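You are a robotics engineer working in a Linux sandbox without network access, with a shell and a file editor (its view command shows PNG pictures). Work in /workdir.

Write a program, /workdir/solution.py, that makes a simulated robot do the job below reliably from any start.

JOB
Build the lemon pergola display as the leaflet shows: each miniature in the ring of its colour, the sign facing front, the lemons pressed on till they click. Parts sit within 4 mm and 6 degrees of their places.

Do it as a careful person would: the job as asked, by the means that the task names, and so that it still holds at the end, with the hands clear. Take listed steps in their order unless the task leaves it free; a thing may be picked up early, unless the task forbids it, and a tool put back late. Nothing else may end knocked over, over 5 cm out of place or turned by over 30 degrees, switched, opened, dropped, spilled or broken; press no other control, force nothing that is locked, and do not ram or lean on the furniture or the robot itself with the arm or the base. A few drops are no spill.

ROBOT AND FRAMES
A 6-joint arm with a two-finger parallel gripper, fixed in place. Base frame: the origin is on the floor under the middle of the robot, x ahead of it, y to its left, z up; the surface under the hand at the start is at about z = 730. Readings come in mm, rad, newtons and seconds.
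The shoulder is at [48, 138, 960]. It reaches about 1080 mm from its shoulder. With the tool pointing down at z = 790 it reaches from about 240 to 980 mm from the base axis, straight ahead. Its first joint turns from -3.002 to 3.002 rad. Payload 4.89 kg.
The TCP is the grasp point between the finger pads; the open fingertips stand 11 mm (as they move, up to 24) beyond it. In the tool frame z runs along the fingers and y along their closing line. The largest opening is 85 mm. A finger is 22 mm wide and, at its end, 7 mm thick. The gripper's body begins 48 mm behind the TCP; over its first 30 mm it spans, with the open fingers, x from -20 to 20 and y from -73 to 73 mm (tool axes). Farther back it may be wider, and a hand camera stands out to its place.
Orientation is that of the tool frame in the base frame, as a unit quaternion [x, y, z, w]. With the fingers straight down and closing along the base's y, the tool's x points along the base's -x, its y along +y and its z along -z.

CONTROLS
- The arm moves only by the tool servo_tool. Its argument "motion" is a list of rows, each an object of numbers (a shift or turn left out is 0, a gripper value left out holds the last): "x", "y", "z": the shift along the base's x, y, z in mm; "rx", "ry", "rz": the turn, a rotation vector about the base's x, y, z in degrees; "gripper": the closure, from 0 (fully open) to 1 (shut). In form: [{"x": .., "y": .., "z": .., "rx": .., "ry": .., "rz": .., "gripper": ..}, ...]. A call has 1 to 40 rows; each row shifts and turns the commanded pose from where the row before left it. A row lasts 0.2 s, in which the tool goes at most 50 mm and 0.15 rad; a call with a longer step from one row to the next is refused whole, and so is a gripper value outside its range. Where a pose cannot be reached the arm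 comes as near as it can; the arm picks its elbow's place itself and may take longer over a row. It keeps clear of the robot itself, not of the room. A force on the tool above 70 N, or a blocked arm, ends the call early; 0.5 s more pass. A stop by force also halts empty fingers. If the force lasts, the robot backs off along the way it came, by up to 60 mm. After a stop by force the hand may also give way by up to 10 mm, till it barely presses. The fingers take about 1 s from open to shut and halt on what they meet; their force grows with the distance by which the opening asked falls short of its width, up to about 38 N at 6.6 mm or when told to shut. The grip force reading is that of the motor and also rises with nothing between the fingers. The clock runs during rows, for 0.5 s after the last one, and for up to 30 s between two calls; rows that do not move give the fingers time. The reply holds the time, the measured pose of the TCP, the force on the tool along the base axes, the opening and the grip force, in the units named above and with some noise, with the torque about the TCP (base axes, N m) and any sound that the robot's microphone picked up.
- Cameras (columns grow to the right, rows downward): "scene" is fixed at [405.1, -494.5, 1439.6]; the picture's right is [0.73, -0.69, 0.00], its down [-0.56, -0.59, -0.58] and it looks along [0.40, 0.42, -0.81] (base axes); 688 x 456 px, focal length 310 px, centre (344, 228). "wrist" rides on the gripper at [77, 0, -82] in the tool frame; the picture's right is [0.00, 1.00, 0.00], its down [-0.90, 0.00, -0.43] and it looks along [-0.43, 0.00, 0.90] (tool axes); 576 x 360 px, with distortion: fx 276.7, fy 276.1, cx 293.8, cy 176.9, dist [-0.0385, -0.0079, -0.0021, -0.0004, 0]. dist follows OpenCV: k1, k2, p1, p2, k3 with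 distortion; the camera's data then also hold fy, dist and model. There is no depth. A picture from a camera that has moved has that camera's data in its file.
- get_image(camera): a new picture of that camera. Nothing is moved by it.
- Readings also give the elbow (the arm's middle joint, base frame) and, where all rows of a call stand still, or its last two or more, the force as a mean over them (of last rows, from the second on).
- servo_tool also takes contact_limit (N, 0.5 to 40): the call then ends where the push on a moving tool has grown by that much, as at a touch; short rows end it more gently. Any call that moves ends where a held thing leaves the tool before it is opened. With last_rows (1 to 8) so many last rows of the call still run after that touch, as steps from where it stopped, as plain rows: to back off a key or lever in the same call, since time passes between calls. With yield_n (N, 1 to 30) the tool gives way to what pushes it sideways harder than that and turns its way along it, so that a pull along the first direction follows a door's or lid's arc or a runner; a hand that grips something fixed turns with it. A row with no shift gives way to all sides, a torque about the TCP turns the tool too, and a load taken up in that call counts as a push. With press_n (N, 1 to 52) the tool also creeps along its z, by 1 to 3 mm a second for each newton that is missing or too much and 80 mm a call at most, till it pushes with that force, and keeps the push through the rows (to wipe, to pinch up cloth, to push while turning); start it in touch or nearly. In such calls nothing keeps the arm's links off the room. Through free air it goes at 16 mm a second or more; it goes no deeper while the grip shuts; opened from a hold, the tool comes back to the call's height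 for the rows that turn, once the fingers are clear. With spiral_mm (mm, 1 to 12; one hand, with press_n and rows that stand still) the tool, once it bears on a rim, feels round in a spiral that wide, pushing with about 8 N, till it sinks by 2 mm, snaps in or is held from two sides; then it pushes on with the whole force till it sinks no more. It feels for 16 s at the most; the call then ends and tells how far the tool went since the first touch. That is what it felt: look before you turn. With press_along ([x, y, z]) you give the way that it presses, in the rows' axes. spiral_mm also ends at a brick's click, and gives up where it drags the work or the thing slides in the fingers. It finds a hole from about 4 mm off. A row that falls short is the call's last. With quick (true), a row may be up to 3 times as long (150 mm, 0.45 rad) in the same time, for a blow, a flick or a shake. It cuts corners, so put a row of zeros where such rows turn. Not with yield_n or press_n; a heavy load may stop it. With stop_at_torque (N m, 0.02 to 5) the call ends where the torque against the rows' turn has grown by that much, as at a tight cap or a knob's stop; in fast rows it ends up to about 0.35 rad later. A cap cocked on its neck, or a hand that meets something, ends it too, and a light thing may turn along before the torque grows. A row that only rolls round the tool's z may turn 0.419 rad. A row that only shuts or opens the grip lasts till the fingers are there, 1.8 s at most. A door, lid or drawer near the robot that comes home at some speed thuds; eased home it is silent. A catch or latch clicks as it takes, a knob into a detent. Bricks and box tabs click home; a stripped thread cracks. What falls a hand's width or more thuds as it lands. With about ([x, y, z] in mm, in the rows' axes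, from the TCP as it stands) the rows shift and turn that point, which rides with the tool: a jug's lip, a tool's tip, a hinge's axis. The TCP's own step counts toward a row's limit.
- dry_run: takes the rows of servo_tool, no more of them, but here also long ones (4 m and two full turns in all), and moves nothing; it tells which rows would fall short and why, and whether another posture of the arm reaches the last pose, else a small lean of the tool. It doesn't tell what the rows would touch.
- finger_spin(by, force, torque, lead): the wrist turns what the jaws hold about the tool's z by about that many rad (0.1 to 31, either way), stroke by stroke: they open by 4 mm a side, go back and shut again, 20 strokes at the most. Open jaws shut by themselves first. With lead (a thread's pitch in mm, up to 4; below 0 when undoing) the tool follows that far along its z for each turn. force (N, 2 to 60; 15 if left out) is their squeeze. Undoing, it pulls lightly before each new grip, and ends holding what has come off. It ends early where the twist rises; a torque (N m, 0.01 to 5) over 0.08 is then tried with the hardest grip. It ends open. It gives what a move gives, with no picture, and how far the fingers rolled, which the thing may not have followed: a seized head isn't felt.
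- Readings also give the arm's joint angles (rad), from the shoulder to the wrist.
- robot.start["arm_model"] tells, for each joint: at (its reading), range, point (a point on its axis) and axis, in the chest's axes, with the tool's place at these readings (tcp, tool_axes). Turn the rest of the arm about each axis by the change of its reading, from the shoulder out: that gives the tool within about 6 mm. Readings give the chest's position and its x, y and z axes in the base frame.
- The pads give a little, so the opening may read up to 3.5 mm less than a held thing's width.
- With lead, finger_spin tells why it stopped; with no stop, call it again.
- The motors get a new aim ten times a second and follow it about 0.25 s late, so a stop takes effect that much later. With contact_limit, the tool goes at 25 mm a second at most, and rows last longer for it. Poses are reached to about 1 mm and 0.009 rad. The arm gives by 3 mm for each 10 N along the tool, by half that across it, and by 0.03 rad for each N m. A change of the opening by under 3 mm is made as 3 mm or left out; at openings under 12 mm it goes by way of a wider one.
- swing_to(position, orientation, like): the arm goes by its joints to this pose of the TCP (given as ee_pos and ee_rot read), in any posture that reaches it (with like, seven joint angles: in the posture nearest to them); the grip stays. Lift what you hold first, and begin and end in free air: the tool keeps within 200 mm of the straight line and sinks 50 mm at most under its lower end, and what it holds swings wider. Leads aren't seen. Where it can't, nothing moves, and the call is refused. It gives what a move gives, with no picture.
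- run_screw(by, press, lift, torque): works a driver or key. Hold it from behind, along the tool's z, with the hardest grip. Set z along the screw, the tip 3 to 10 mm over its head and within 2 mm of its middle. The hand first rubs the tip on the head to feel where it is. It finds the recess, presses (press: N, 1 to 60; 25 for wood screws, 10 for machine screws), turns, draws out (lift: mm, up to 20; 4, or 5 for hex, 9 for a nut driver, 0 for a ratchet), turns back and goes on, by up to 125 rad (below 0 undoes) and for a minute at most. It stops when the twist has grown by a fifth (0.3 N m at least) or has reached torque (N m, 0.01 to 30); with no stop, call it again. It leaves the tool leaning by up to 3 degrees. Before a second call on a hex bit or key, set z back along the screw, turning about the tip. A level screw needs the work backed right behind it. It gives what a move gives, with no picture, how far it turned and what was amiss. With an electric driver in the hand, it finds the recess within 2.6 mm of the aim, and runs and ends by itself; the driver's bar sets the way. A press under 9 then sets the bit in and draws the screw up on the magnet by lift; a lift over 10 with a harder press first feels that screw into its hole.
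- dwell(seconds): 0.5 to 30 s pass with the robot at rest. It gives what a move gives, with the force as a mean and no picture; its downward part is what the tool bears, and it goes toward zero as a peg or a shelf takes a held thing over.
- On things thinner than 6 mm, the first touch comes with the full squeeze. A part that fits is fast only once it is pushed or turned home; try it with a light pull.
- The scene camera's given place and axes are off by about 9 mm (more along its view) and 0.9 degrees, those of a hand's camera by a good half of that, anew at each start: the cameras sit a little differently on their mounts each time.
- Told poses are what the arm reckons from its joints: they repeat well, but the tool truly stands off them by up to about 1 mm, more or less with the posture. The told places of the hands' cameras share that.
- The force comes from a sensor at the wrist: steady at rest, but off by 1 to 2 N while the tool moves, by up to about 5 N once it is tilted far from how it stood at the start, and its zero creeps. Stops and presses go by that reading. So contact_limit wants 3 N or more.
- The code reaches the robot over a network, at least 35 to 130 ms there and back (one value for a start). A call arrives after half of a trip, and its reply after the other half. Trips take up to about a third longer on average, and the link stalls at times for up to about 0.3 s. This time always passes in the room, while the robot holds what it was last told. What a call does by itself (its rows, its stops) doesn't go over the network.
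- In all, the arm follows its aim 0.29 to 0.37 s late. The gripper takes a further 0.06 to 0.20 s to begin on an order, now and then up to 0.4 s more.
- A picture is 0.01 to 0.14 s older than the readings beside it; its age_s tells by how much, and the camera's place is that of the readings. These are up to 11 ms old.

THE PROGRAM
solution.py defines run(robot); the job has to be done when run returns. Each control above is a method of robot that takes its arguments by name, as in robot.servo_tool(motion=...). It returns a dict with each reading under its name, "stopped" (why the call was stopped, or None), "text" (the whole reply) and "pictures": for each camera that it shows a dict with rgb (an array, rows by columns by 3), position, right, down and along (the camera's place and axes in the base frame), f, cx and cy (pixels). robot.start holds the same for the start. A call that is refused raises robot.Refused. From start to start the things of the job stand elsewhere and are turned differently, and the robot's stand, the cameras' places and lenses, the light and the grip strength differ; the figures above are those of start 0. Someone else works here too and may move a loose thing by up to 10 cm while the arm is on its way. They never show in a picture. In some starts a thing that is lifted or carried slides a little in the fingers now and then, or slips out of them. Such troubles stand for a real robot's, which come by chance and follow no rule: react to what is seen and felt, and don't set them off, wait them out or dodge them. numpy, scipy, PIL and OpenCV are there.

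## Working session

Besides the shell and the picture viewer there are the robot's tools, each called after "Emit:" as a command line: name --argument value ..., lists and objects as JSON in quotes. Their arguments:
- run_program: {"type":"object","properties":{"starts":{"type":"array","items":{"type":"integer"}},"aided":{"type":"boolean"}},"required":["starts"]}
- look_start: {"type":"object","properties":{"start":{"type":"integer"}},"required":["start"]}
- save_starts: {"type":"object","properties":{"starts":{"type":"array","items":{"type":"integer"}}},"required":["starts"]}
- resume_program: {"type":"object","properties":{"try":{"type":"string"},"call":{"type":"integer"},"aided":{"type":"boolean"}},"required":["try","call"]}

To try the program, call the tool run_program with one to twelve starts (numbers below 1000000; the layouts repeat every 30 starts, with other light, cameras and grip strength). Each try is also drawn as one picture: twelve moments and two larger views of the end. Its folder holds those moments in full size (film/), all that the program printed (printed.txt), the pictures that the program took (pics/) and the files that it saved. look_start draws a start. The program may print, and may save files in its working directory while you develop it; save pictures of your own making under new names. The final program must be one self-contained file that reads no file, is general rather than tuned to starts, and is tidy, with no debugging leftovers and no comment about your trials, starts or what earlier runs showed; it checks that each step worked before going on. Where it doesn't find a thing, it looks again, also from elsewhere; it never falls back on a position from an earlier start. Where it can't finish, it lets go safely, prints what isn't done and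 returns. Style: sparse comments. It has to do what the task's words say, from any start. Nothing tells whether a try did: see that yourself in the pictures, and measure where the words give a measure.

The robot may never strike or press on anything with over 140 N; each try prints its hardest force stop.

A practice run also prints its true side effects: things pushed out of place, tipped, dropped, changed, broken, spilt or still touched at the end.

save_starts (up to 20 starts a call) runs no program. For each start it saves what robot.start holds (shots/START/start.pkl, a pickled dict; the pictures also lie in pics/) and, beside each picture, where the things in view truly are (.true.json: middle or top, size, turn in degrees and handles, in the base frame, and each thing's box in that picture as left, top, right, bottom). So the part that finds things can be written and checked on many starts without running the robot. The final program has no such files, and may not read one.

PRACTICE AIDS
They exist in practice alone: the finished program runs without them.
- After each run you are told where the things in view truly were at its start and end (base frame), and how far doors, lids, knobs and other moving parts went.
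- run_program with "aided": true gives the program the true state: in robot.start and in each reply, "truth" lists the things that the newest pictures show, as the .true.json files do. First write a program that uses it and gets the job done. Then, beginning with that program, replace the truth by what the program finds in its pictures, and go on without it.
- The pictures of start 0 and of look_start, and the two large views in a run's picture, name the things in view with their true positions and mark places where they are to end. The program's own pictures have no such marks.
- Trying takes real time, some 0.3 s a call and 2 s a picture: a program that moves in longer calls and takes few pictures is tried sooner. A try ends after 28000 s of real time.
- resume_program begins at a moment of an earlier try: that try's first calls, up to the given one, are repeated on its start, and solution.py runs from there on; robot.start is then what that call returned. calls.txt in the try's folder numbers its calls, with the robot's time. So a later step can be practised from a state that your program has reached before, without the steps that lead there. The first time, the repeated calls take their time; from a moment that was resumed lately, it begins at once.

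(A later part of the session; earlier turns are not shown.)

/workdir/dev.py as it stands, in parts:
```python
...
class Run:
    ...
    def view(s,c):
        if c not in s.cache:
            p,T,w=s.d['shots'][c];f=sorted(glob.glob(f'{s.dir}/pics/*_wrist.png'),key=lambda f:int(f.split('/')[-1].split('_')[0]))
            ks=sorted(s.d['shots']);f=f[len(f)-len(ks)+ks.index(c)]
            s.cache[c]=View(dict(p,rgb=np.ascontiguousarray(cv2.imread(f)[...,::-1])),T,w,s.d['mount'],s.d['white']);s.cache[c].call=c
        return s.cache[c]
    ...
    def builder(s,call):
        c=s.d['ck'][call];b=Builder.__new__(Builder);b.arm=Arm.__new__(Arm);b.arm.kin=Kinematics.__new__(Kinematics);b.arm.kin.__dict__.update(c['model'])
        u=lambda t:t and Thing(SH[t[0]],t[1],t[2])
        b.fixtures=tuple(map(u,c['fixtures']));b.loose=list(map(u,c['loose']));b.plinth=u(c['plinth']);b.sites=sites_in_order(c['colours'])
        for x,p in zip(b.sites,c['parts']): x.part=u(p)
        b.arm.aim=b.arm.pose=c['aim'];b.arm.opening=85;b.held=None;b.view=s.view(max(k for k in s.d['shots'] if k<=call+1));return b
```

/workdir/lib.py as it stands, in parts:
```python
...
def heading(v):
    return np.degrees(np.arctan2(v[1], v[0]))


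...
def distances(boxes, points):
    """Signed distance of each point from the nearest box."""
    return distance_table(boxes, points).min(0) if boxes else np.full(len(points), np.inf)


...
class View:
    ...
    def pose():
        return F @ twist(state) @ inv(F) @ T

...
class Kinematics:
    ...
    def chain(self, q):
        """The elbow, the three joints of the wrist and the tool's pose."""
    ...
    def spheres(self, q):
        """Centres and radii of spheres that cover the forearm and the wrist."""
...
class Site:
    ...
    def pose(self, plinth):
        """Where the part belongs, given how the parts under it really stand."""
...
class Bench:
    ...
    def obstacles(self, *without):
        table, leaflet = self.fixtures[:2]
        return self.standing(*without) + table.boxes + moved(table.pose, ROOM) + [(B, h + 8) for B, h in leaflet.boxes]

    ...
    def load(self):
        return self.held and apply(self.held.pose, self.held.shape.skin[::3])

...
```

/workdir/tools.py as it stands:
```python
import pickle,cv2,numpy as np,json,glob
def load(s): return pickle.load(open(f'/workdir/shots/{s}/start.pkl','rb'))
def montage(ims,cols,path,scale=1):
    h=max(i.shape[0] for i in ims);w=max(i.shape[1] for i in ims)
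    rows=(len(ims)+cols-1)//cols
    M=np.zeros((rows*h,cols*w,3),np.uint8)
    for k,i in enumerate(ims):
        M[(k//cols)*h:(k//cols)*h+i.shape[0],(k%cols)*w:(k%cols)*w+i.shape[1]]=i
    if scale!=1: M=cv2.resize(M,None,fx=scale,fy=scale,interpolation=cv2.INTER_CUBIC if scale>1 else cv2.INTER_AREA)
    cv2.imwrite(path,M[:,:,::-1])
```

```bash
cd /workdir && cat src/c_view.py src/d_find.py
```

```text
# ---------------------------------------------------------------- pictures

# hue, its spread, range of saturation, range of brightness (the plinth's top is 1)
TINTS = {"yellow": (54, 13, (0.42, 9), (0.3, 9)), "orange": (23, 10, (0.54, 9), (0.55, 9)),
         "green": (115, 40, (0.3, 9), (0.1, 9)), "blue": (220, 25, (0.45, 9), (0.3, 9)),
         "red": (355, 13, (0.5, 9), (0.35, 9)), "dark": (20, 18, (0.3, 9), (0.02, 0.42)),
         "brown": (17, 12, (0.33, 9), (0.05, 0.72)), "oak": (28, 11, (0.36, 9), (0.1, 1.1)),
         "clay": (14, 12, (0.28, 9), (0.2, 9)), "pale": (0, 999, (-1, 0.24), (0.3, 9))}
COLOURS = ("yellow", "orange", "green", "blue", "red")


class View:
    """A picture of the hand camera, with the tool's pose and the opening when it was taken."""

    def __init__(self, picture, tool, opening, mount, white):
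        self.rgb = picture["rgb"]
        axes = np.array([picture["right"], picture["down"], picture["along"]]).T
        self.told = placed(twist(np.r_[0, 0, 0, Rotation.from_matrix(axes).as_rotvec()]), picture["position"])
        self.tool, self.opening = tool, opening
        self.focal = np.array([picture["f"], picture.get("fy", picture["f"])])
        self.centre = np.array([picture["cx"], picture["cy"]]) - 0.5
        self.dist = np.array(picture.get("dist", np.zeros(5)), float)
        self.size = np.array(self.rgb.shape[1::-1])
        self.fingers = moved(tool, hand_boxes(round(opening))[:12])
        self.smooth = cv2.GaussianBlur(self.rgb.astype(np.float32), (0, 0), 0.7)
        self.smooth *= 128 / max(np.median(self.smooth), 40)
        self.adjust(mount, white)

    def adjust(self, mount, white=None):
        if white is not None:
            balanced = cv2.GaussianBlur((self.rgb / white).astype(np.float32), (0, 0), 0.7)
            self.hsv, self.log, self.tints = cv2.cvtColor(balanced, cv2.COLOR_RGB2HSV), np.log(balanced + 0.04), {}
            self.chroma = balanced @ np.float32([[-260, -130], [480, 130], [-220, 0]])
        self.pose = self.told @ mount
        self.eye = self.pose[:3, 3]

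    def moved_to(self, tool):
        """The same camera at another pose of the tool, to tell what it would see."""
        other = copy.copy(self)
        other.pose = tool @ inv(self.tool) @ self.pose
        other.eye, other.fingers = other.pose[:3, 3], moved(tool, hand_boxes(85)[:12])
        return other

    def project(self, points):
        c = (points - self.eye) @ self.pose[:3, :3]
        depth = np.maximum(c[..., 2], 1.0)
        x, y = c[..., 0] / depth, c[..., 1] / depth
        r = np.minimum(x * x + y * y, 2.5)
        k1, k2, p1, p2, k3 = self.dist
        gain = 1 + r * (k1 + r * (k2 + r * k3))
        bent = np.stack([x * gain + 2 * p1 * x * y + p2 * (r + 2 * x * x),
                         y * gain + 2 * p2 * x * y + p1 * (r + 2 * y * y)], -1)
        return bent * self.focal + self.centre

    def rays(self, pixels):
        flat = (np.asarray(pixels, float).reshape(-1, 1, 2) - self.centre) / self.focal
        return np.c_[cv2.undistortPoints(flat, np.eye(3), self.dist)[:, 0], np.ones(len(flat))] @ self.pose[:3, :3].T

    def on_plane(self, pixels, z):
        rays = self.rays(pixels)
        return self.eye + rays * ((z - self.eye[2]) / np.minimum(rays[:, 2], -0.05))[:, None]

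    def inside(self, pixels, margin=4):
        return ((pixels > margin) & (pixels < self.size - 1 - margin)).all(-1)

    def sees(self, points, blockers=()):
        return self.inside(self.project(points)) & ~hidden(self.fingers + list(blockers), points, self.eye, 1.0)

    @cached_property
    def free(self):
        """1 where the picture shows the room, 0 where it shows the fingers."""
        mask = np.ones(self.size[::-1], np.float32)
        for finger in self.fingers:
            corners = np.clip(self.project(skin([(finger[0], finger[1] + 1)], 999)), -2000, 2000)
            cv2.fillConvexPoly(mask, cv2.convexHull(corners.astype(np.int32)), 0)
        return cv2.erode(mask, np.ones((5, 5)), borderValue=0)

    def tint(self, name):
        """How well each pixel matches a named colour, from 0 to 1."""
        if name not in self.tints:
            hue, spread, saturation, value = TINTS[name]
            h, s, v = np.moveaxis(self.hsv, 2, 0)
            margins = [(spread - np.abs((h - hue + 180) % 360 - 180)) / 5, (s - saturation[0]) / 0.1,
                       (saturation[1] - s) / 0.1, (v - value[0]) / 0.06, (value[1] - v) / 0.1]
            self.tints[name] = np.clip(np.min(margins, 0) + 0.5, 0, 1)
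        return self.tints[name]

    def normals(self, points, tangents):
        pixels = self.project(points)
        along = unit(self.project(points + 0.2 * tangents) - pixels)
        return pixels, np.stack([-along[..., 1], along[..., 0]], -1)

    def contrast(self, shape, pixels, normals, reach):
        """The colour gradient across the outline, in steps of half a pixel along the normals."""
        steps = np.arange(-reach - 1, reach + 1.1, 0.5)
        across = pixels[:, None] + steps[:, None] * normals[:, None]
        along = normals[:, None, ::-1] * [1, -1]
        image = self.chroma if shape is LEMON else self.smooth
        colours = sum(sample(image, across + s * along, cv2.INTER_CUBIC) for s in (-1, 0, 1)) / 3
        return steps[1:-1], norm(colours[:, 2:] - colours[:, :-2], axis=2)

    def edges(self, shape, points, tangents, reach):
        """The picture's edge next to each outline point: pixel, normal and weight."""
        pixels, normals = self.normals(points, tangents)
        steps, g = self.contrast(shape, pixels, normals, reach)
        peaks = (g[:, 1:-1] >= g[:, :-2]) & (g[:, 1:-1] > g[:, 2:])
        merit = peaks * np.sqrt(g[:, 1:-1]) * np.exp(-0.7 * (steps[1:-1] / reach) ** 2)
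        rows, best = np.arange(len(points)), merit.argmax(1) + 1
        a, b, c = g[rows, best - 1], g[rows, best], g[rows, best + 1]
        offset = steps[best] + np.clip(0.25 * (a - c) / np.minimum(a - 2 * b + c, -1e-6), -0.5, 0.5)
        return pixels + offset[:, None] * normals, normals, peaks.any(1) * b ** 2 / (b ** 2 + 100)


def sample(image, pixels, how=cv2.INTER_LINEAR):
    pixels = np.clip(pixels, -9, 9999).astype(np.float32)
    return cv2.remap(image, pixels[..., 0], pixels[..., 1], how)


def outline_in(view, shape, T, blockers=()):
    """The outline points of a shape at T that the view shows, in the shape's frame."""
    points, tangents = shape.outline(apply(inv(T), view.eye))
    if not len(points):
        return points, tangents
    ray = unit(apply(inv(T), view.eye) - points)
    seen = view.sees(apply(T, points), blockers) & (np.abs((ray * tangents).sum(1)) < 0.97)
    return points[seen], tangents[seen]


def calibrate(views, T, mount):
    """The camera's true seat on its mount and the plinth's pose, from views of the plinth."""
    x = np.r_[mount[:3, 3], rotvec(mount), T[:3, 3], np.radians(heading(T[:, 0]))]

    def unpack(x):
        for view in views:
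            view.adjust(twist(x[:6]))
        return twist(np.r_[x[6:9], 0, 0, x[9]])

    def misfit(x):
        T = unpack(x)
        errors = [((view.project(apply(T, points)) - pixels) * normals).sum(1) * weights
                  for view, points, pixels, normals, weights in matches]
        return np.concatenate(errors + [x[:3] / 8, x[3:6] / 0.015])

    unpack(x)
    own = [fit(PLINTH, T, [view], (8, 8, 8, 0.02, 0.02, 0.05), scan=12)[0] for view in views]
    for reach in (2, 1.5, 1.5):
        matches = []
        for view, S in zip(views, own):
            points, tangents = outline_in(view, PLINTH, S)
            matches.append((view, points, *view.edges(PLINTH, apply(S, points), tangents @ S[:3, :3].T, reach)))
        if reach == 2:
            x = least_squares(misfit, x, loss="soft_l1", x_scale="jac").x
        x = least_squares(misfit, x, loss="cauchy", f_scale=0.3, x_scale="jac").x
        own = [unpack(x)] * len(views)
    return twist(x[:6]), own[0]


def support(shape, T, views, blockers=()):
    """The share of the visible outline that lies on an edge of the pictures, and its number of points."""
    hits = []
    for view in views:
        points, tangents = outline_in(view, shape, T, blockers)
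        if len(points):
            found, _, weights = view.edges(shape, apply(T, points), tangents @ T[:3, :3].T, 2)
            hits.append(weights * np.exp(-((found - view.project(apply(T, points))) ** 2).sum(1) / 1.5))
    hits = np.concatenate(hits + [np.zeros(0)])
    return hits.sum() / (len(hits) + 3), len(hits)


def tinted(views, points, name, blockers=()):
    """The share of the points that show a colour."""
    values = [sample(view.tint(name), view.project(points)[None])[0][view.sees(points, blockers)] for view in views]
    values = np.concatenate(values + [np.zeros(0)])
    return values.mean() if len(values) else 0.0


def motion_of(view, points, centre, normals):
    """How far each point's picture moves along its normal for a small shift and turn about the centre."""
    pixels = view.project(points)
    by_shift = np.stack([((view.project(points + 0.1 * e) - pixels) * normals).sum(1) for e in (X, Y, Z)], 1) / 0.1
    return np.c_[by_shift, np.cross(points - centre, by_shift)]


def fit(shape, T, views, slack, scan=0.0, blockers=(), frame=None):
    """Moves a shape from T onto the pictures' edges; gives the pose and its support.

    slack is the doubt in T as three shifts and three turns (rad) in the given frame, by default
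    the base's axes at the shape's origin. With scan, so many mm around T are searched first.
    """
    F = shift(*T[:3, 3]) if frame is None else frame
    axes, slack = F[:3, :3], np.maximum(slack, 1e-5)
    to_base = np.kron(np.eye(2), axes)
    state = np.zeros(6)

    def pose():
        return F @ twist(state) @ inv(F) @ T

    def outlines():
        S = pose()
        for view in views:
            points, tangents = outline_in(view, shape, S, blockers)
            if len(points):
                yield view, apply(S, points), tangents @ S[:3, :3].T

    if scan:
        steps, tables = [], []
        for view, points, tangents in outlines():
            pixels, normals = view.normals(points, tangents)
            steps.append(motion_of(view, points, F[:3, 3], normals) @ to_base)
            g = view.contrast(shape, pixels, normals, 40)[1]
            g = ndimage.maximum_filter1d(g / (g + 15), 3, axis=1)
            tables.append(g - ndimage.uniform_filter1d(g, 21, axis=1))
        if steps:
            steps, tables = np.vstack(steps), np.vstack(tables)
            rows, rng = np.arange(len(steps)), np.random.default_rng(0)
            spread = slack * scan / slack[:3].max()
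            pool = np.zeros((1, 6))
            for width, count in ((1, 4000), (0.3, 1500), (0.1, 800)):
                trials = pool[rng.integers(len(pool), size=count)] + rng.uniform(-1, 1, (count, 6)) * spread * width
                pool = np.vstack([pool, trials])
                cells = np.clip(np.rint(2 * pool @ steps.T + 81), 0, tables.shape[1] - 1).astype(int)
                merit = tables[rows, cells].mean(1) - 0.002 * ((pool / spread) ** 2).sum(1)
                pool = pool[np.argsort(-merit)[:12]]
            state = pool[0]
    for reach in (3, 2.5, 2, 1.5, 1.5):
        rows, errors, weights = [], [], []
        for view, points, tangents in outlines():
            found, normals, weight = view.edges(shape, points, tangents, reach)
            rows.append(motion_of(view, points, apply(F, state[:3]), normals) @ to_base)
            errors.append(((found - view.project(points)) * normals).sum(1))
            weights.append(weight)
        if not rows:
            return T, 0.0
        J, errors, weights = np.vstack(rows), np.concatenate(errors), np.concatenate(weights)
        step = np.zeros(6)
        for _ in range(4):
            w = weights / (1 + ((errors - J @ step) / (reach / 3)) ** 2)
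            step = np.linalg.solve(J.T @ (w[:, None] * J) + np.diag(slack ** -2.0),
                                   J.T @ (w * errors) - state / slack ** 2)
        state = state + step
    return pose(), support(shape, pose(), views, blockers)[0]


# ---------------------------------------------------------------- finding things

class Thing:
    """A shape at a pose; miniatures also have a colour."""

    def __init__(self, shape, pose, colour=None):
        self.shape, self.pose, self.colour = shape, pose, colour

    @property
    def boxes(self):
        return moved(self.pose, self.shape.boxes)

    @property
    def middle(self):
        return apply(self.pose, self.shape.middle)

    def __str__(self):
        return f"{self.colour} {self.shape.name}" if self.colour else self.shape.name


def boxes_of(things):
    return [b for thing in things for b in thing.boxes]


class Ground:
    """A grid over a rectangle of the table, on which pictures are laid out flat."""

    def __init__(self, low, high, step):
        self.step, self.pixels = step, {}
        self.xy = np.stack(np.meshgrid(*[np.arange(a, b, step) for a, b in zip(low, high)], indexing="ij"), -1)

    def flat(self, view, image, z):
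        if (view, z) not in self.pixels:
            self.pixels[view, z] = view.project(np.dstack([self.xy, np.full(self.xy.shape[:2], z)])).astype(np.float32)
        return sample(image, self.pixels[view, z])

    def blend(self, views, image_of, z, sharpness=4, least=1e-6):
        """The mean of the views' images on the plane at z; near and steep views count most."""
        total, weight = 0, least
        for view in views:
            height = view.eye[2] - z
            w = (300 * height / (((self.xy - view.eye[:2]) ** 2).sum(2) + height ** 2)) ** sharpness
            w = (w * self.flat(view, view.free, z)).astype(np.float32)[..., None]
            total, weight = total + w * np.atleast_3d(self.flat(view, image_of(view), z)), weight + w
        return np.squeeze(total / weight)

    def votes(self, views, tint, z):
        return self.blend(views, lambda view: view.tint(tint), z, 1, 0.3)

    def disc(self, outer, inner=-1.0):
        n = int(outer / self.step) + 1
        r = np.hypot(*np.mgrid[-n:n + 1, -n:n + 1]) * self.step
        kernel = ((r <= outer) & (r > inner)).astype(np.float32)
        return kernel / kernel.sum()

    def peaks(self, merit, apart, count, least):
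        tops = np.argwhere((merit == ndimage.maximum_filter(merit, int(2 * apart / self.step) + 1)) & (merit > least))
        return sorted(map(tuple, tops), key=lambda top: -merit[top])[:count]

    def spots(self, image, radius, count, least, z):
        """The places of round bright spots."""
        merit = (cv2.filter2D(image, -1, self.disc(radius))
                 - 0.5 * cv2.filter2D(image, -1, self.disc(2.8 * radius, 2 * radius)))
        return [shift(*self.xy[top], z) for top in self.peaks(merit, 1.2 * radius, count, least)]

    def patches(self, image, inner, outer, yaws, count, apart, z):
        """The poses at which the rectangle inner is brighter than the rest of the rectangle outer."""
        n = int(np.hypot(*np.abs(outer).reshape(2, 2).max(1)) / self.step) + 2
        grid = np.moveaxis(np.mgrid[-n:n + 1, -n:n + 1], 0, -1) * self.step
        best, best_yaw = np.zeros(image.shape), np.zeros(image.shape)
        for yaw in yaws:
            x, y = np.moveaxis(grid @ turn(Z, yaw)[:2, :2], -1, 0)
            a, b = (np.clip(np.min([x - r[0], r[1] - x, y - r[2], r[3] - y], 0) / self.step + 0.5, 0, 1)
                    for r in (inner, outer))
            merit = cv2.filter2D(image.astype(np.float32), -1, a / a.sum() - (b - a) / (b - a).sum())
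            best_yaw[merit > best] = yaw
            best = np.maximum(best, merit)
        return [shift(*self.xy[top], z) @ turn(Z, best_yaw[top]) for top in self.peaks(best, apart, count, 1e-3)]


def nearest_views(views, shape, T, count=4, blockers=()):
    points = apply(T, shape.skin[::len(shape.skin) // 30 + 1])
    merits = [view.sees(points, blockers).mean() / norm(view.eye - points.mean(0)) for view in views]
    return [views[k] for k in np.argsort(merits)[::-1][:count] if merits[k] > 0]


def find_plinth(view, z):
    """The plinth's pose in one view, from its row of rings, its holes and its slot."""
    ground = Ground(view.eye[:2] - [350, 600], view.eye[:2] + [600, 600], 2.0)
    pale = ground.flat(view, view.smooth.min(2), z)
    shown = cv2.erode(ground.flat(view, view.free, z), np.ones((5, 5)))

    def darker(inner, outer):
        return np.clip(cv2.filter2D(pale, -1, outer) / (cv2.filter2D(pale, -1, inner) + 5) - 1, -0.3, 0.6) * shown

    ring = np.minimum(darker(ground.disc(20.6, 16), ground.disc(27, 22)), darker(ground.disc(20.6, 16), ground.disc(12)))
    spot = darker(ground.disc(5), ground.disc(14, 9))
    ring, spot = cv2.dilate(ring, np.ones((3, 3))), cv2.dilate(spot, np.ones((5, 5)))
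    marks = [(ring, p, 2) for p in RINGS] + [(spot, p, 1) for p in HOLES]
    marks += [(spot, (x, SLOT_Y), 1) for x in (-50, -25, 0, 25, 50)]
    best = (-np.inf, None)
    for yaw in range(0, 360, 3):
        R = turn(Z, yaw)
        merit = sum(weight * np.roll(image, -np.rint(R[:2, :2] @ p / ground.step).astype(int), (0, 1))
                    for image, p, weight in marks)
        if merit.max() > best[0]:
            best = merit.max(), shift(*ground.xy[np.unravel_index(merit.argmax(), merit.shape)], z) @ R
    return fit(PLINTH, best[1], [view], (6, 6, 6, 0.01, 0.01, 0.05), scan=8)


def find_fixtures(views, near, z):
    """The table, the leaflet and the two trays, for the bench around the point near."""
    ground = Ground(near[:2] - [400, 800], near[:2] + [520, 800], 4.0)
    image = ground.blend(views, lambda view: view.log, z)
    across, along = (norm(np.gradient(image, axis=k), axis=2) for k in (0, 1))
    x = ground.xy[:, 0, 0]
    front = x[(np.quantile(across[:, 70:-70], 0.3, axis=1) * (x < near[0])).argmax()]
    sides = np.quantile(along[(x > front + 10) & (x < front + 400)], 0.3, axis=0)
    middle = ground.xy[0, (sides[:-300] + sides[300:]).argmax() + 150, 1]
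    table = fit(TABLE, shift(front, middle, z), views, (6, 6, 0.1, 0, 0, 0.01), scan=8)[0]
    top = (ground.xy[..., 0] > front) & (np.abs(ground.xy[..., 1] - middle) < 595)
    back = top & (ground.xy[..., 0] > front + 300) & (norm(ground.xy - near[:2], axis=2) > 160)

    def best(shape, seeds):
        fits = [fit(shape, T, nearest_views(views, shape, T), (14, 14, 0.1, 0, 0, 0.04), scan=28) for T in seeds]
        T, merit = max(fits, key=lambda f: f[1], default=(None, 0))
        if merit < 0.3:
            raise Trouble(f"the {shape.name} is not to be seen")
        return Thing(shape, T)

    pale, warm = image.min(2), image[..., 0] - image[..., 2]
    edges = ground.patches(back * np.maximum(pale - np.median(pale[back]), 0), (-208, 208, 8, 24), (-232, 232, -16, 24),
                           range(-130, -49, 2), 10, 16, z)
    boards = ground.patches(top * np.clip(warm - np.median(warm[top]), 0, 0.25), (-142, 142, -148, 148),
                            (-165, 165, -170, 170), range(0, 180, 5), 3, 120, z)
    boards = [T @ turn(Z, a) for T in boards for a in range(0, 360, 90)]
    return Thing(TABLE, table), best(LEAFLET, edges), best(RACK_TRAY, boards), best(RAIL_TRAY, boards)


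def resting(shape, place, R, boxes):
    """The pose of a shape turned by R with its middle over place, let down onto the boxes along place's x."""
    points = apply(R, shape.skin - shape.middle)
    along = np.linspace(-0.9, 0.9, 41) * points[:, 0].max() * (0.3 if shape is LEMON else 1)
    levels = np.arange(-1, 45, 2.0)
    probes = apply(place, [(x, 0, z) for x in along for z in levels])
    heights = ((distances(boxes, probes) < 0).reshape(len(along), -1) * (levels + 1)).max(1)
    slopes = np.linspace(-0.2, 0.2, 41) * (shape is not LEMON)
    centres = (heights - slopes[:, None] * along).max(1)
    k = (centres + np.abs(slopes)).argmin()
    return place @ shift(z=centres[k] - points[:, 2].min()) @ turn(Y, -np.degrees(slopes[k])) @ R @ shift(*-shape.middle)


def merit_of(thing, views, blockers):
    """How well the views bear out a thing: its outline's support, weighed by its colours."""
    own = [(B, half - 1.5) for B, half in thing.boxes] if thing.shape is SIGN else []
    colours = [tinted(views, apply(thing.pose, points), tint or thing.colour, list(blockers) + own)
               for tint, points in thing.shape.marks]
    bonus = 0.1 * sum(colours[1:])
    return (support(thing.shape, thing.pose, views, blockers)[0] + bonus) * np.clip(2 * colours[0] - 0.5, 0.1, 1)


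def refit(thing, views, blockers=(), scan=0.0, doubt=1.0):
    """The thing moved onto the views' edges; doubt scales how far it may go."""
    shape = thing.shape
    prone = isinstance(shape, Turned) and thing.pose[2, 2] < 0.9
    slack = np.r_[6.0, 6.0, 6.0, (0.15, 0.1, 0) if prone else shape.wobble] * doubt
    T = fit(shape, thing.pose, views, slack, scan, blockers, placed(thing.pose, thing.middle))[0]
    return Thing(shape, T, thing.colour)


def turned_over(thing):
    """The other ways in which a thing could lie in the same room."""
    about = thing.pose @ shift(*thing.shape.middle)
    return [Thing(thing.shape, about @ R @ shift(*-thing.shape.middle), thing.colour) for R in thing.shape.flips]


def identify(guesses, views, blockers, scan):
    """The best of several guesses at one thing, fitted, and its merit."""
    def ranked(things):
        return sorted(((merit_of(thing, views, blockers), thing) for thing in things), key=lambda r: -r[0])

    fits = ranked([refit(guess, views, blockers, scan) for guess in guesses])
    flips = [refit(other, views, blockers, min(scan, 3.0)) for other in turned_over(fits[0][1])]
    return ranked([fits[0][1]] + flips)[0][::-1]


def ways_to_rest(shape, place, boxes):
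    """The poses in which a beam, a rafter or a lemon may rest at a place."""
    if shape is LEMON:
        return [place @ shift(z=TRAY_HEIGHT)] + [resting(shape, place @ turn(Z, yaw), turn(Y, 90), boxes)
                                                 for yaw in range(0, 360, 30)]
    return [resting(shape, place, turn(X, roll), boxes) for roll in {BEAM: (0, 30, -30), RAFTER: (0, 90)}.get(shape, ())]


def guesses_for(shape, colour, ground, views, fixtures):
    """Where parts of a kind may be: for each spot, the ways in which one could rest there."""
    z, boxes = fixtures[0].pose[2, 3], boxes_of(fixtures[2:])
    upright, prone = np.eye(4), turn(Y, 90)

    def bars(length, width, count):
        ridges = []
        for height in (12, 28):
            dark = -ground.blend(views, lambda view: view.log[..., 2], z + height)
            ridge = cv2.morphologyEx(dark, cv2.MORPH_TOPHAT, (ground.disc(22) > 0).astype(np.uint8))
            ridges.append(np.minimum(ridge, 0.8) * ground.votes(views, shape.marks[0][0], z + height))
        x, y = length / 2, width / 2
        return ground.patches(np.sqrt(np.mean(ridges, 0)), (-x, x, -y, y), (-x - 30, x + 30, -y - 4, y + 4),
                              range(0, 180, 2), count, 8, z)

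    if shape is BOTTLE:
        for T in ground.spots(ground.votes(views, colour, z + 106), 7, 2, 0.3, z):
            yield [resting(shape, T, upright, boxes)]
        for T in ground.spots(ground.votes(views, colour, z + 19), 7, 3, 0.4, z):
            yield [resting(shape, T @ turn(Z, yaw) @ shift(x=-44), prone, boxes) for yaw in range(0, 360, 15)]
    elif shape is POST:
        column = np.min([ground.votes(views, "dark", z + h) for h in (55, 100, 145)], 0)
        for T in ground.spots(column, 5, 7, 0.2, z):
            yield [T @ shift(z=TRAY_HEIGHT)]
        for T in bars(156, 14, 6):
            yield [resting(shape, T @ turn(Z, yaw) @ shift(x=15), prone, boxes) for yaw in (0, 180)]
    elif shape is LEMON:
        for T in ground.spots(ground.votes(views, "yellow", z + 21), 12, 9, 0.3, z):
            yield ways_to_rest(shape, T, boxes)
    elif shape is SIGN:
        yield [fixtures[3].pose @ HOLDER]
        for T in ground.patches(ground.votes(views, "clay", z + 46), (-65, 65, -3, 3), (-85, 85, -9, 9),
                                range(0, 180, 3), 3, 10, z):
            yield [resting(shape, T, upright, boxes)]
    else:
        for T in bars(shape.size[0], 17, 6 if shape is BEAM else 16):
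            yield ways_to_rest(shape, T, boxes)


def overlaps(thing, boxes):
    core = apply(thing.pose, thing.shape.middle + 0.6 * (thing.shape.skin - thing.shape.middle))
    return (distances(boxes, core) < 0).mean() > 0.08


def find_parts(wanted, views, fixtures, others):
    """Looks for the wanted parts, given as (shape, colour); gives those that it finds."""
    table = fixtures[0].pose[:3, 3]
    ground = Ground(table[:2] - [30, 600], table[:2] + [640, 600], 2.0)
    candidates, known = [], boxes_of(others)
    for shape, colour in dict.fromkeys(wanted):
        count = wanted.count((shape, colour))
        for poses in guesses_for(shape, colour, ground, views, fixtures):
            if count and distances(known, apply(poses[0], shape.middle)[None])[0] > 1:
                near = nearest_views(views, shape, poses[0], 4, known)
                thing, merit = identify([Thing(shape, T, colour) for T in poses], near, known, 9.0)
                candidates.append((merit - shape.likely, thing))
                thing.merit = merit  # DEV
                if merit > shape.likely + 0.2 and not overlaps(thing, known):
                    known, count = known + thing.boxes, count - 1
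    found, wanted = [], list(wanted)
    for margin, thing in sorted(candidates, key=lambda c: -c[0]):
        if margin > 0 and (thing.shape, thing.colour) in wanted and not overlaps(thing, boxes_of([*fixtures, *others, *found])):
            found.append(thing)
            wanted.remove((thing.shape, thing.colour))
        elif DEBUG and margin>-.08: print('   rej', thing, thing.middle.round(), round(heading(thing.pose[:,0])), round(thing.merit, 2))  # DEV
    return found
DEBUG=False  # DEV
```

```bash
cd /workdir && cat mk.py ed.py lg.sh dev.py; ls runs; sed -n '262,270p;286,294p;438,444p' runs/015_start9/calls.txt | cut -c1-400
```

```text
"""mk.py [final | RUN CALL]"""
import sys,glob,re
lib=''.join(open(f).read() for f in sorted(glob.glob('/workdir/src/[a-y]_*.py')))
if sys.argv[1:]==['final']:
    out=''.join(l for l in lib.splitlines(True) if '# DEV' not in l)
else:
    res=(sys.argv[1],int(sys.argv[2]),int(sys.argv[-1])) if len(sys.argv)>2 else None
    out=lib+open('/workdir/src/z_dev.py').read()+f'RESUME = {res!r}\n'
compile(out,'solution.py','exec');open('/workdir/solution.py','w').write(out);print(len(out.splitlines()),'lines')
def sub(f,a,b,n=1):
    f='/workdir/src/'+f
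    s=open(f).read(); assert s.count(a)>=1,(f,a); open(f,'w').write(s.replace(a,b) if n==0 else s.replace(a,b,n))
def between(f,a,b,new):
    f='/workdir/src/'+f
    s=open(f).read(); i=s.index(a); j=s.index(b,i+1) if b else len(s); open(f,'w').write(s[:i]+new+s[j:])
#!/bin/bash
# lg.sh RUN [grep-pattern] 
cat /workdir/runs/$1*/log.txt | sed 's/stopped in row \([0-9]*\):.*got/row \1/; s/  */ /g' | grep -E "${2:-.}" | cut -c1-${3:-200}
import glob,pickle,json,time
from tools import montage,load
LIB=''.join(open(f).read() for f in sorted(glob.glob('/workdir/src/[a-y]_*.py')))
open('/workdir/lib.py','w').write(LIB)
from lib import *
np.set_printoptions(suppress=True,precision=2,linewidth=200)
def oldviews(run,mount):
    out=[]
    for s in pickle.load(open(f'/workdir/runs/{run}/shots.pkl','rb')):
        if 'wrist' not in s['pictures']: continue
        r=s['state'];T=placed(twist(np.r_[0,0,0,Rotation.from_quat(r['ee_rot']).as_rotvec()]),r['ee_pos'])
        out.append(View(s['pictures']['wrist'],T,r['gripper_width'],mount,220.))
    return out
def draw(view,items=(),k=2,mask=False,blockers=(),gamma=1):
    im=cv2.resize((255*(view.rgb/255.)**gamma).astype(np.uint8),None,fx=k,fy=k,interpolation=cv2.INTER_CUBIC)
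    if mask:
        m=cv2.resize(view.free,None,fx=k,fy=k)>.5
        im[m!=ndimage.binary_erosion(m,border_value=1)]=(255,0,255)
    cols=[(0,255,0),(255,0,255),(0,255,255),(255,0,0),(0,0,255),(255,255,0)]
    for i,(sh,T) in enumerate(items):
        P,_=outline_in(view,sh,T,blockers)
        for u in view.project(apply(T,P)): cv2.circle(im,tuple(int(round(c*16)) for c in (u+.5)*k-.5),12 if k<3 else 18,cols[i%6],-1,cv2.LINE_AA,4)
    return im
def crop(view,items,pt,size=100,k=4,**kw):
    im=draw(view,items,k,**kw);u=((view.project(np.array(pt,float))+.5)*k).astype(int);s=size*k//2
    im=np.pad(im,((s+400,s+400),(s+400,s+400),(0,0)));u=np.clip(u,-400,[576*k+400,360*k+400])+400
    return im[u[1]:u[1]+2*s,u[0]:u[0]+2*s]
def survey(s,run='006'):
    S=pickle.load(open(f'/workdir/runs/{run}_start{s}/shots.pkl','rb'))
    M,P=pickle.load(open(f'/workdir/runs/{run}_start{s}/cal.pkl','rb'))
    vs=oldviews(f'{run}_start{s}',M)
    w=np.median(sample(vs[1].rgb,vs[1].project(apply(P,np.array([[[x,y,0] for x in range(-80,81,10) for y in (-35,45,60)]]))))[0],0)
    for v in vs: v.adjust(M,w)
    truth={}
    for x in S:
        for t in x.get('truth',[]): truth[(t['name'],tuple(t['centre']))]=t
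    return vs,P,list(truth.values())
def rect(v,T,w,h,res,step=10,gamma=.8):
    x,y=np.meshgrid(np.arange(-w,w,res),np.arange(h,-h,-res))
    im=sample(v.rgb,v.project(apply(T,np.stack([x,y,0*x],-1))),cv2.INTER_CUBIC);im=(255*(im/255.)**gamma).astype(np.uint8);o=im.copy()
    for x in np.arange(-(w//step)*step,w,step): cv2.line(o,(int(round((x+w)/res)),0),(int(round((x+w)/res)),im.shape[0]),(255,0,255) if x%(5*step)==0 else (0,255,255),1)
    for y in np.arange(-(h//step)*step,h,step): cv2.line(o,(0,int(round((h-y)/res))),(im.shape[1],int(round((h-y)/res))),(255,0,255) if y%(5*step)==0 else (0,255,255),1)
    return cv2.addWeighted(im,.7,o,.3,0)
SH={s.name:s for s in (PLINTH,BEAM,RAFTER,SIGN,BOTTLE,POST,LEMON,TABLE,LEAFLET,RACK_TRAY,RAIL_TRAY)}
def things(s): return [Thing(SH[n],T,c) for n,T,c in pickle.load(open(f'/workdir/tmp/F{s}.pkl','rb'))]
import lib as _lib
def _note(*a,**k): pass
_lib.note=_note
class Run:
    def __init__(s,name):
        s.dir=(glob.glob(f'/workdir/runs/{name}*')or[name])[0];s.d=pickle.load(open(s.dir+'/dump.pkl','rb'));s.log=s.d['log'];s.cache={}
    def view(s,c):
        if c not in s.cache:
            p,T,w=s.d['shots'][c];f=sorted(glob.glob(f'{s.dir}/pics/*_wrist.png'),key=lambda f:int(f.split('/')[-1].split('_')[0]))
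            ks=sorted(s.d['shots']);f=f[len(f)-len(ks)+ks.index(c)]
            s.cache[c]=View(dict(p,rgb=np.ascontiguousarray(cv2.imread(f)[...,::-1])),T,w,s.d['mount'],s.d['white']);s.cache[c].call=c
        return s.cache[c]
    def entries(s,key,name=None,lo=0,hi=1e9):
        for text,ths,calls in s.log:
            if key in text and lo<=int(text.split()[0])<=hi and (name is None or ths[0][0]==name): yield text,[Thing(SH[n],T,c) for n,T,c in ths],[s.view(c) for c in calls]
    def builder(s,call):
        c=s.d['ck'][call];b=Builder.__new__(Builder);b.arm=Arm.__new__(Arm);b.arm.kin=Kinematics.__new__(Kinematics);b.arm.kin.__dict__.update(c['model'])
        u=lambda t:t and Thing(SH[t[0]],t[1],t[2])
        b.fixtures=tuple(map(u,c['fixtures']));b.loose=list(map(u,c['loose']));b.plinth=u(c['plinth']);b.sites=sites_in_order(c['colours'])
        for x,p in zip(b.sites,c['parts']): x.part=u(p)
        b.arm.aim=b.arm.pose=c['aim'];b.arm.opening=85;b.held=None;b.view=s.view(max(k for k in s.d['shots'] if k<=call+1));return b
002_start1
003_start0
004_start0
005_start0
006_start0
006_start1
006_start2
006_start3
006_start4
006_start5
006_start6
006_start7
006_start8
006_start9
007_start2
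008_start2
009_start2
010_start2
011_start2
012_start2
013_start2
014_start2
015_start9
262 477.5 s get_image
263 480.3 s servo_tool
264 480.4 s get_image
265 485.2 s servo_tool
266 485.3 s get_image
267 489.1 s servo_tool
268 492.6 s servo_tool
269 492.7 s get_image
270 494.6 s servo_tool
286 524.1 s servo_tool
287 524.2 s get_image
288 526.8 s servo_tool
289 526.9 s get_image
290 529.4 s servo_tool
291 531.2 s servo_tool
292 534.6 s servo_tool
293 534.7 s get_image
294 537.2 s servo_tool
438 797.0 s servo_tool
439 797.1 s get_image
440 801.1 s servo_tool
441 801.2 s get_image
442 805.5 s servo_tool
443 812.5 s servo_tool
444 812.6 s get_image
```

```bash
cd /workdir && ls runs/015_start9 runs/015_start9/film | head -40; ./lg.sh 015 'STOP|TROUBLE' 400; cat runs/015_start9/printed.txt | head -20; python3 - <<'E'
import pickle
s=pickle.load(open('/workdir/shots/9/start.pkl','rb'))
print(s.keys());print(s['text'][:1500]);print(s['arm_model'])
E
```

```text
runs/015_start9:
calls.txt
dump.pkl
film
film.png
log.txt
pics
printed.txt
solution.py

runs/015_start9/film:
00_0s.png
01_25s.png
02_87s.png
03_112s.png
04_145s.png
05_206s.png
06_257s.png
07_365s.png
08_459s.png
09_581s.png
10_794s.png
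11_852s.png
 50 93.4 STOP None [-1.8 0.5 27.4]
 52 97.7 STOP None [0.9 0.0 -0.2]
 267 489.1 STOP stopped in row 9: the arm was blocked (forearm on something outside); the commanded pose is now the measured one [2.2 -1.7 0.4]
 267 489.1 TROUBLE the arm was stopped on its way (stopped in row 9: the arm was blocked (forearm on something outside); the commanded pose is now the measured one)
 291 531.2 STOP stopped in row 2: the arm was blocked (forearm on something outside); the commanded pose is now the measured one [2.1 -1.2 0.1]
 291 531.2 TROUBLE the arm was stopped on its way (stopped in row 2: the arm was blocked (forearm on something outside); the commanded pose is now the measured one)
 442 805.5 STOP stopped in row 12: the arm was blocked (forearm on something outside); the commanded pose is now the measured one [0.1 -1.4 0.5]
 442 805.5 TROUBLE the arm was stopped on its way (stopped in row 12: the arm was blocked (forearm on something outside); the commanded pose is now the measured one)
 463 851.8 STOP stopped in row 16: the arm was blocked; the commanded pose is now the measured one [0.5 -1.1 0.6]
 463 851.8 TROUBLE the arm was stopped on its way (stopped in row 16: the arm was blocked; the commanded pose is now the measured one)
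calls 463 cpu 80
dict_keys(['stopped', 'text', 't', 'ee_pos', 'ee_rot', 'force', 'wrist_torque', 'gripper_width', 'grip_force', 'joint angles', 'elbow', 'chest position', 'chest axes', 'pictures', 'arm_model'])
t: 0.0
ee_pos: [550.3, -261.6, 1023.8]
ee_rot: [0.0, 1.0, 0.0, 0.0]
force: [0.0, 0.0, 0.0]
wrist_torque: [0.0, 0.0, 0.0]
gripper_width: 85.1
grip_force: 0.0
joint angles: [-0.733, 0.152, 0.0, 1.714, 1.866, 1.571, -0.733]
elbow: [111.8, -38.0, 1380.0]
chest position: [0.1, -0.1, 960.0]
chest axes: [[1.0, 0.0, 0.0], [0.0, 1.0, 0.0], [0.0, 0.0, 1.0]]
{'at': [-0.73391, 0.15167, 0.0, 1.71461, 1.86628, 1.5708, -0.73374], 'range': [[-2.96706, 2.96706], [-1.65806, 1.95477], [0.0, 0.0], [0.03491, 2.86234], [-1.15192, 4.76475], [-2.96706, 2.96706], [-3.05433, 3.05433]], 'point': [[60.0, 0.0, 0.0], [152.4, 102.5, 0.0], [152.4, 102.5, 0.0], [112.4, -37.8, 420.1], [390.9, -289.0, 306.0], [475.9, -194.7, 306.0], [550.2, -261.6, 205.9]], 'axis': [[0.0, 0.0, 1.0], [0.6697, 0.7426, 0.0], [0.0, 0.0, 0.0], [0.6697, 0.7426, 0.0], [-0.6697, -0.7426, 0.0], [-0.7426, 0.6697, 0.0001], [-0.0001, 0.0001, -1.0]], 'slides': [False, False, False, False, False, False, False], 'tcp': [550.2, -261.6, 63.9], 'tool_axes': [[-1.0, 0.0002, 0.0001], [0.0002, 1.0, 0.0001], [-0.0001, 0.0001, -1.0]]}
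```

```bash
cd /workdir && cat > solution.py <<'E'
def run(robot):
    print(robot.start['text'])
    print(robot.dwell(seconds=0.5)['text'])
E
```

```text
(no output)
```

Emit:
resume_program --try "015_start9" --call 267

```text
start 9: the program ran to its end; ended at 490 s after 1 calls; force stops 0; side effects: none; picture: runs/016_start9/film.png
truly, at the start (base frame, mm): tiled pergola plinth middle [683.0, -33.0, 744.0], turned -13.0 degrees; chestnut post middle [809.0, 371.0, 831.0], turned -89.0 degrees; chestnut post middle [810.0, 303.0, 831.0], turned -89.0 degrees; chestnut post middle [811.0, 235.0, 831.0], turned -89.0 degrees; chestnut post middle [812.0, 167.0, 831.0], turned -89.0 degrees; notched beam middle [898.0, -309.0, 738.0], turned 89.0 degrees; notched beam middle [795.0, -379.0, 754.0], turned -93.0 degrees; pergola rafter middle [658.0, -257.0, 754.0], turned -93.0 degrees; pergola rafter middle [623.0, -301.0, 754.0], turned -96.0 degrees; pergola rafter middle [653.0, -357.0, 754.0], turned -93.0 degrees; pergola rafter middle [651.0, -407.0, 754.0], turned -93.0 degrees; lemon display miniature middle [716.0, 210.0, 789.0], turned -76.0 degrees; melon display miniature middle [713.0, 381.0, 789.0], turned -109.0 degrees; pistachio display miniature middle [717.0, 153.0, 789.0], turned -65.0 degrees; aniseed display miniature middle [715.0, 267.0, 789.0], turned -87.0 degrees; berry display miniature middle [714.0, 324.0, 789.0], turned -98.0 degrees
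truly, at the end (base frame, mm): tiled pergola plinth middle [683.0, -33.0, 744.0], turned -13.0 degrees; chestnut post middle [777.0, -112.0, 829.0], turned -118.0 degrees; chestnut post middle [563.0, -61.0, 829.0], turned -132.0 degrees; chestnut post middle [802.0, -5.0, 829.0], turned -118.0 degrees; chestnut post middle [589.0, 46.0, 829.0], turned -88.0 degrees; notched beam middle [898.0, -309.0, 738.0], turned 89.0 degrees; notched beam middle [795.0, -379.0, 754.0], turned -93.0 degrees; pergola rafter middle [658.0, -257.0, 754.0], turned -93.0 degrees; pergola rafter middle [623.0, -301.0, 754.0], turned -96.0 degrees; pergola rafter middle [653.0, -357.0, 754.0], turned -93.0 degrees; pergola rafter middle [651.0, -407.0, 754.0], turned -93.0 degrees; lemon display miniature middle [600.0, -9.0, 801.0], turned -104.0 degrees; melon display miniature middle [641.0, -18.0, 801.0], turned -138.0 degrees; pistachio display miniature middle [683.0, -29.0, 801.0], turned -78.0 degrees; aniseed display miniature middle [725.0, -39.0, 801.0], turned -116.0 degrees; berry display miniature middle [768.0, -48.0, 801.0], turned -126.0 degrees
t: 489.1
ee_pos: [755.6, -388.6, 841.7]
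ee_rot: [-0.249, 0.889, 0.097, 0.371]
force: [2.2, -1.7, 0.4]
wrist_torque: [0.12, 0.26, 0.29]
gripper_width: 85.1
grip_force: 0.2
joint angles: [-0.901, 0.824, 0.0, 1.44, 2.403, 0.794, -1.389]
elbow: [258.9, -240.0, 1249.0]
joints allow a turn about the tool's z of: [4.363, -1.571]
the forearm leant on something, up to 75 N
chest position: [0.1, -0.1, 960.0]
chest axes: [[1.0, 0.0, 0.0], [0.0, 1.0, 0.0], [0.0, 0.0, 1.0]]
hardest press of base, trunk or arm so far: 75 N
stops so far: 1
stopped in row 9: the arm was blocked (forearm on something outside); the commanded pose is now the measured one
t: 490.2
ee_pos: [755.6, -388.6, 841.7]
ee_rot: [-0.25, 0.889, 0.097, 0.371]
force: [2.1, -1.9, 0.3]
mean force: [2.16, -1.85, 0.22]
wrist_torque: [0.14, 0.24, 0.3]
gripper_width: 85.1
grip_force: 0.1
joint angles: [-0.901, 0.824, 0.0, 1.44, 2.403, 0.794, -1.389]
elbow: [258.9, -240.0, 1249.0]
chest position: [0.1, -0.1, 960.0]
chest axes: [[1.0, 0.0, 0.0], [0.0, 1.0, 0.0], [0.0, 0.0, 1.0]]
hardest press of base, trunk or arm so far: 75 N
stops so far: 1
```

```bash
cd /workdir && python3 - <<'E'
from dev import *
r=Run('015');b=r.builder(264);k=b.arm.kin
print(k.__dict__)
q=np.array([-0.901, 0.824, 1.44, 2.403, 0.794, -1.389])
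for p in k.chain(q): print(p)
c,rad=k.spheres(q)
print(np.c_[c,rad,distances(b.obstacles(),c)-rad])
print([ (t.shape.name,t.pose[:3,3],heading(t.pose[:,0])) for t in b.fixtures])
E
ls runs/016_start9/film
```

```text
{'limits': array([[-2.97,  2.97],
       [-1.66,  1.95],
       [ 0.03,  2.86],
       [-1.15,  4.76],
       [-2.97,  2.97],
       [-3.05,  3.05]]), 'base': array([ 60.1,  -0.1, 960. ]), 'upper': np.float64(424.97574311722366), 'fore': np.float64(392.0143530405693), 'aside': np.float64(133.94400999999996), 'wrist': np.float64(99.9881200000001), 'hand': np.float64(242.08588000000003)}
[ 253.72 -244.59 1248.68]
[ 440.92 -480.99  998.18]
[ 545.93 -397.83  998.18]
[ 607.41 -475.46 1012.04]
[[  -0.6    -0.51    0.61  755.29]
 [  -0.37    0.86    0.36 -388.86]
 [  -0.71   -0.01   -0.71  841.06]
 [   0.      0.      0.      1.  ]]
[[ 253.72 -244.59 1248.68   50.    343.25]
 [ 277.12 -274.14 1217.37   50.    313.7 ]
 [ 300.52 -303.69 1186.06   50.    284.15]
 [ 323.92 -333.24 1154.75   50.    254.6 ]
 [ 347.32 -362.79 1123.43   50.    225.06]
 [ 370.72 -392.34 1092.12   50.    195.51]
 [ 394.12 -421.89 1060.81   50.    165.96]
 [ 417.52 -451.44 1029.5    50.    136.41]
 [ 440.92 -480.99  998.18   50.    106.86]
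 [ 414.67 -501.77  998.18   52.     84.07]
 [ 447.49 -475.79  998.18   52.    110.06]
 [ 480.3  -449.8   998.18   52.    136.04]
 [ 513.12 -423.82  998.18   52.    162.03]
 [ 545.93 -397.83  998.18   52.    185.36]
 [ 533.63 -382.3   995.41   48.    188.49]
 [ 558.22 -413.36 1000.95   48.    176.49]
 [ 582.82 -444.41 1006.5    48.    145.44]
 [ 607.41 -475.46 1012.04   48.    114.38]
 [ 592.13 -484.4  1029.69   45.    108.44]
 [ 613.51 -471.88 1004.97   45.    120.96]
 [ 634.9  -459.36  980.25   45.    133.48]
 [ 656.28 -446.84  955.53   45.    146.  ]]
[('table', array([499.08, -42.84, 729.67]), np.float64(0.0007885913580190832)), ('leaflet', array([ 954.09, -116.8 ,  729.65]), np.float64(-82.85503268285447)), ('tray with the rack', array([709.88, 267.25, 729.54]), np.float64(-89.22233323558434)), ('tray with the rails', array([ 707.85, -374.47,  729.54]), np.float64(-92.60526572054081))]
00_0s.png
01_25s.png
02_65s.png
03_93s.png
04_120s.png
05_145s.png
06_184s.png
07_217s.png
08_272s.png
09_344s.png
10_410s.png
11_490s.png
```

View /workdir/runs/016_start9/film.png

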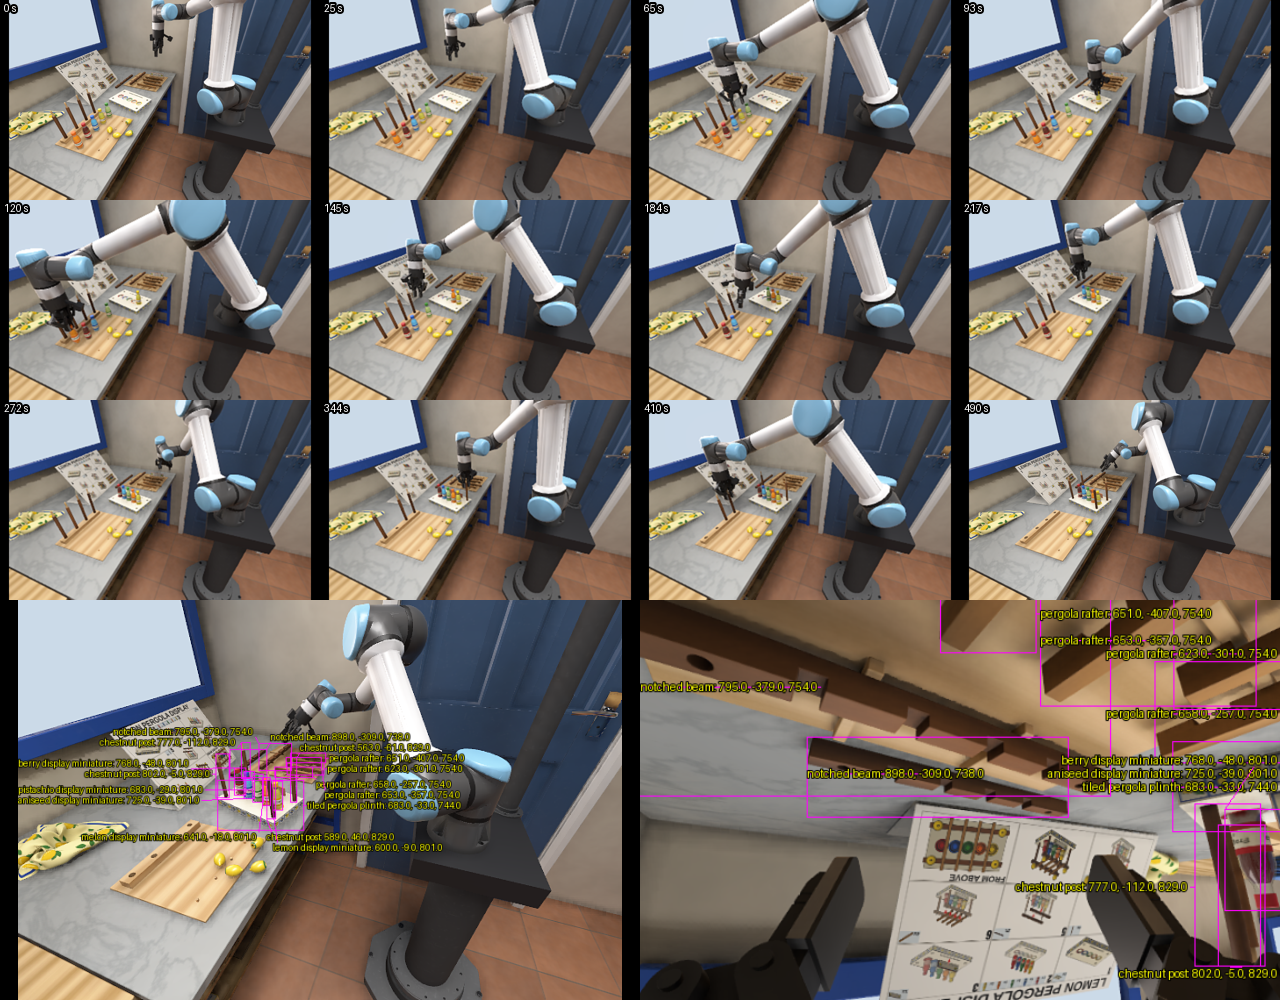

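```bash
cd /workdir && python3 - <<'E'
from dev import *
r=Run('015')
ks=sorted(r.d['shots'])[:16]
for k in ks: 
    v=r.view(k);print(k,v.eye.round(),v.pose[:3,2].round(2))
im=cv2.imread('runs/016_start9/film/11_490s.png');print(im.shape)
ims=[r.view(k).rgb for k in ks[5:9]]
top=np.hstack(ims[:2]);bot=np.hstack(ims[2:])
cv2.imwrite('tmp/a.png',np.vstack([top,bot])[...,::-1])
im0=cv2.imread('runs/016_start9/film/00_0s.png')
cv2.imwrite('tmp/b.png',np.hstack([cv2.resize(i[:330,220:520],None,fx=2,fy=2,interpolation=cv2.INTER_CUBIC) for i in (im0,im)]))
E
```

```text
2 [ 538.  -63. 1147.] [ 0.34  0.   -0.94]
4 [650. -36. 984.] [ 0.14  0.01 -0.99]
6 [500. -35. 942.] [ 0.7   0.   -0.71]
8 [659.  38. 963.] [ 0.09 -0.33 -0.94]
10 [ 666. -105.  964.] [ 0.08  0.33 -0.94]
13 [ 573. -237. 1061.] [ 0.2   0.01 -0.98]
15 [ 573. -419. 1061.] [ 0.21  0.01 -0.98]
17 [ 657. -418. 1061.] [ 0.46  0.   -0.89]
19 [ 658. -238. 1061.] [ 0.46  0.   -0.89]
21 [ 646.   -8. 1062.] [ 0.53  0.   -0.85]
23 [ 646.  191. 1060.] [ 0.47  0.   -0.88]
25 [ 647.  382. 1060.] [ 0.47  0.   -0.88]
27 [ 552.  382. 1060.] [ 0.21  0.   -0.98]
29 [ 553.  191. 1061.] [ 0.2   0.01 -0.98]
31 [611. 193. 944.] [ 0.25  0.44 -0.86]
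33 [784. 171. 962.] [-0.44  0.26 -0.86]
(400, 640, 3)
```

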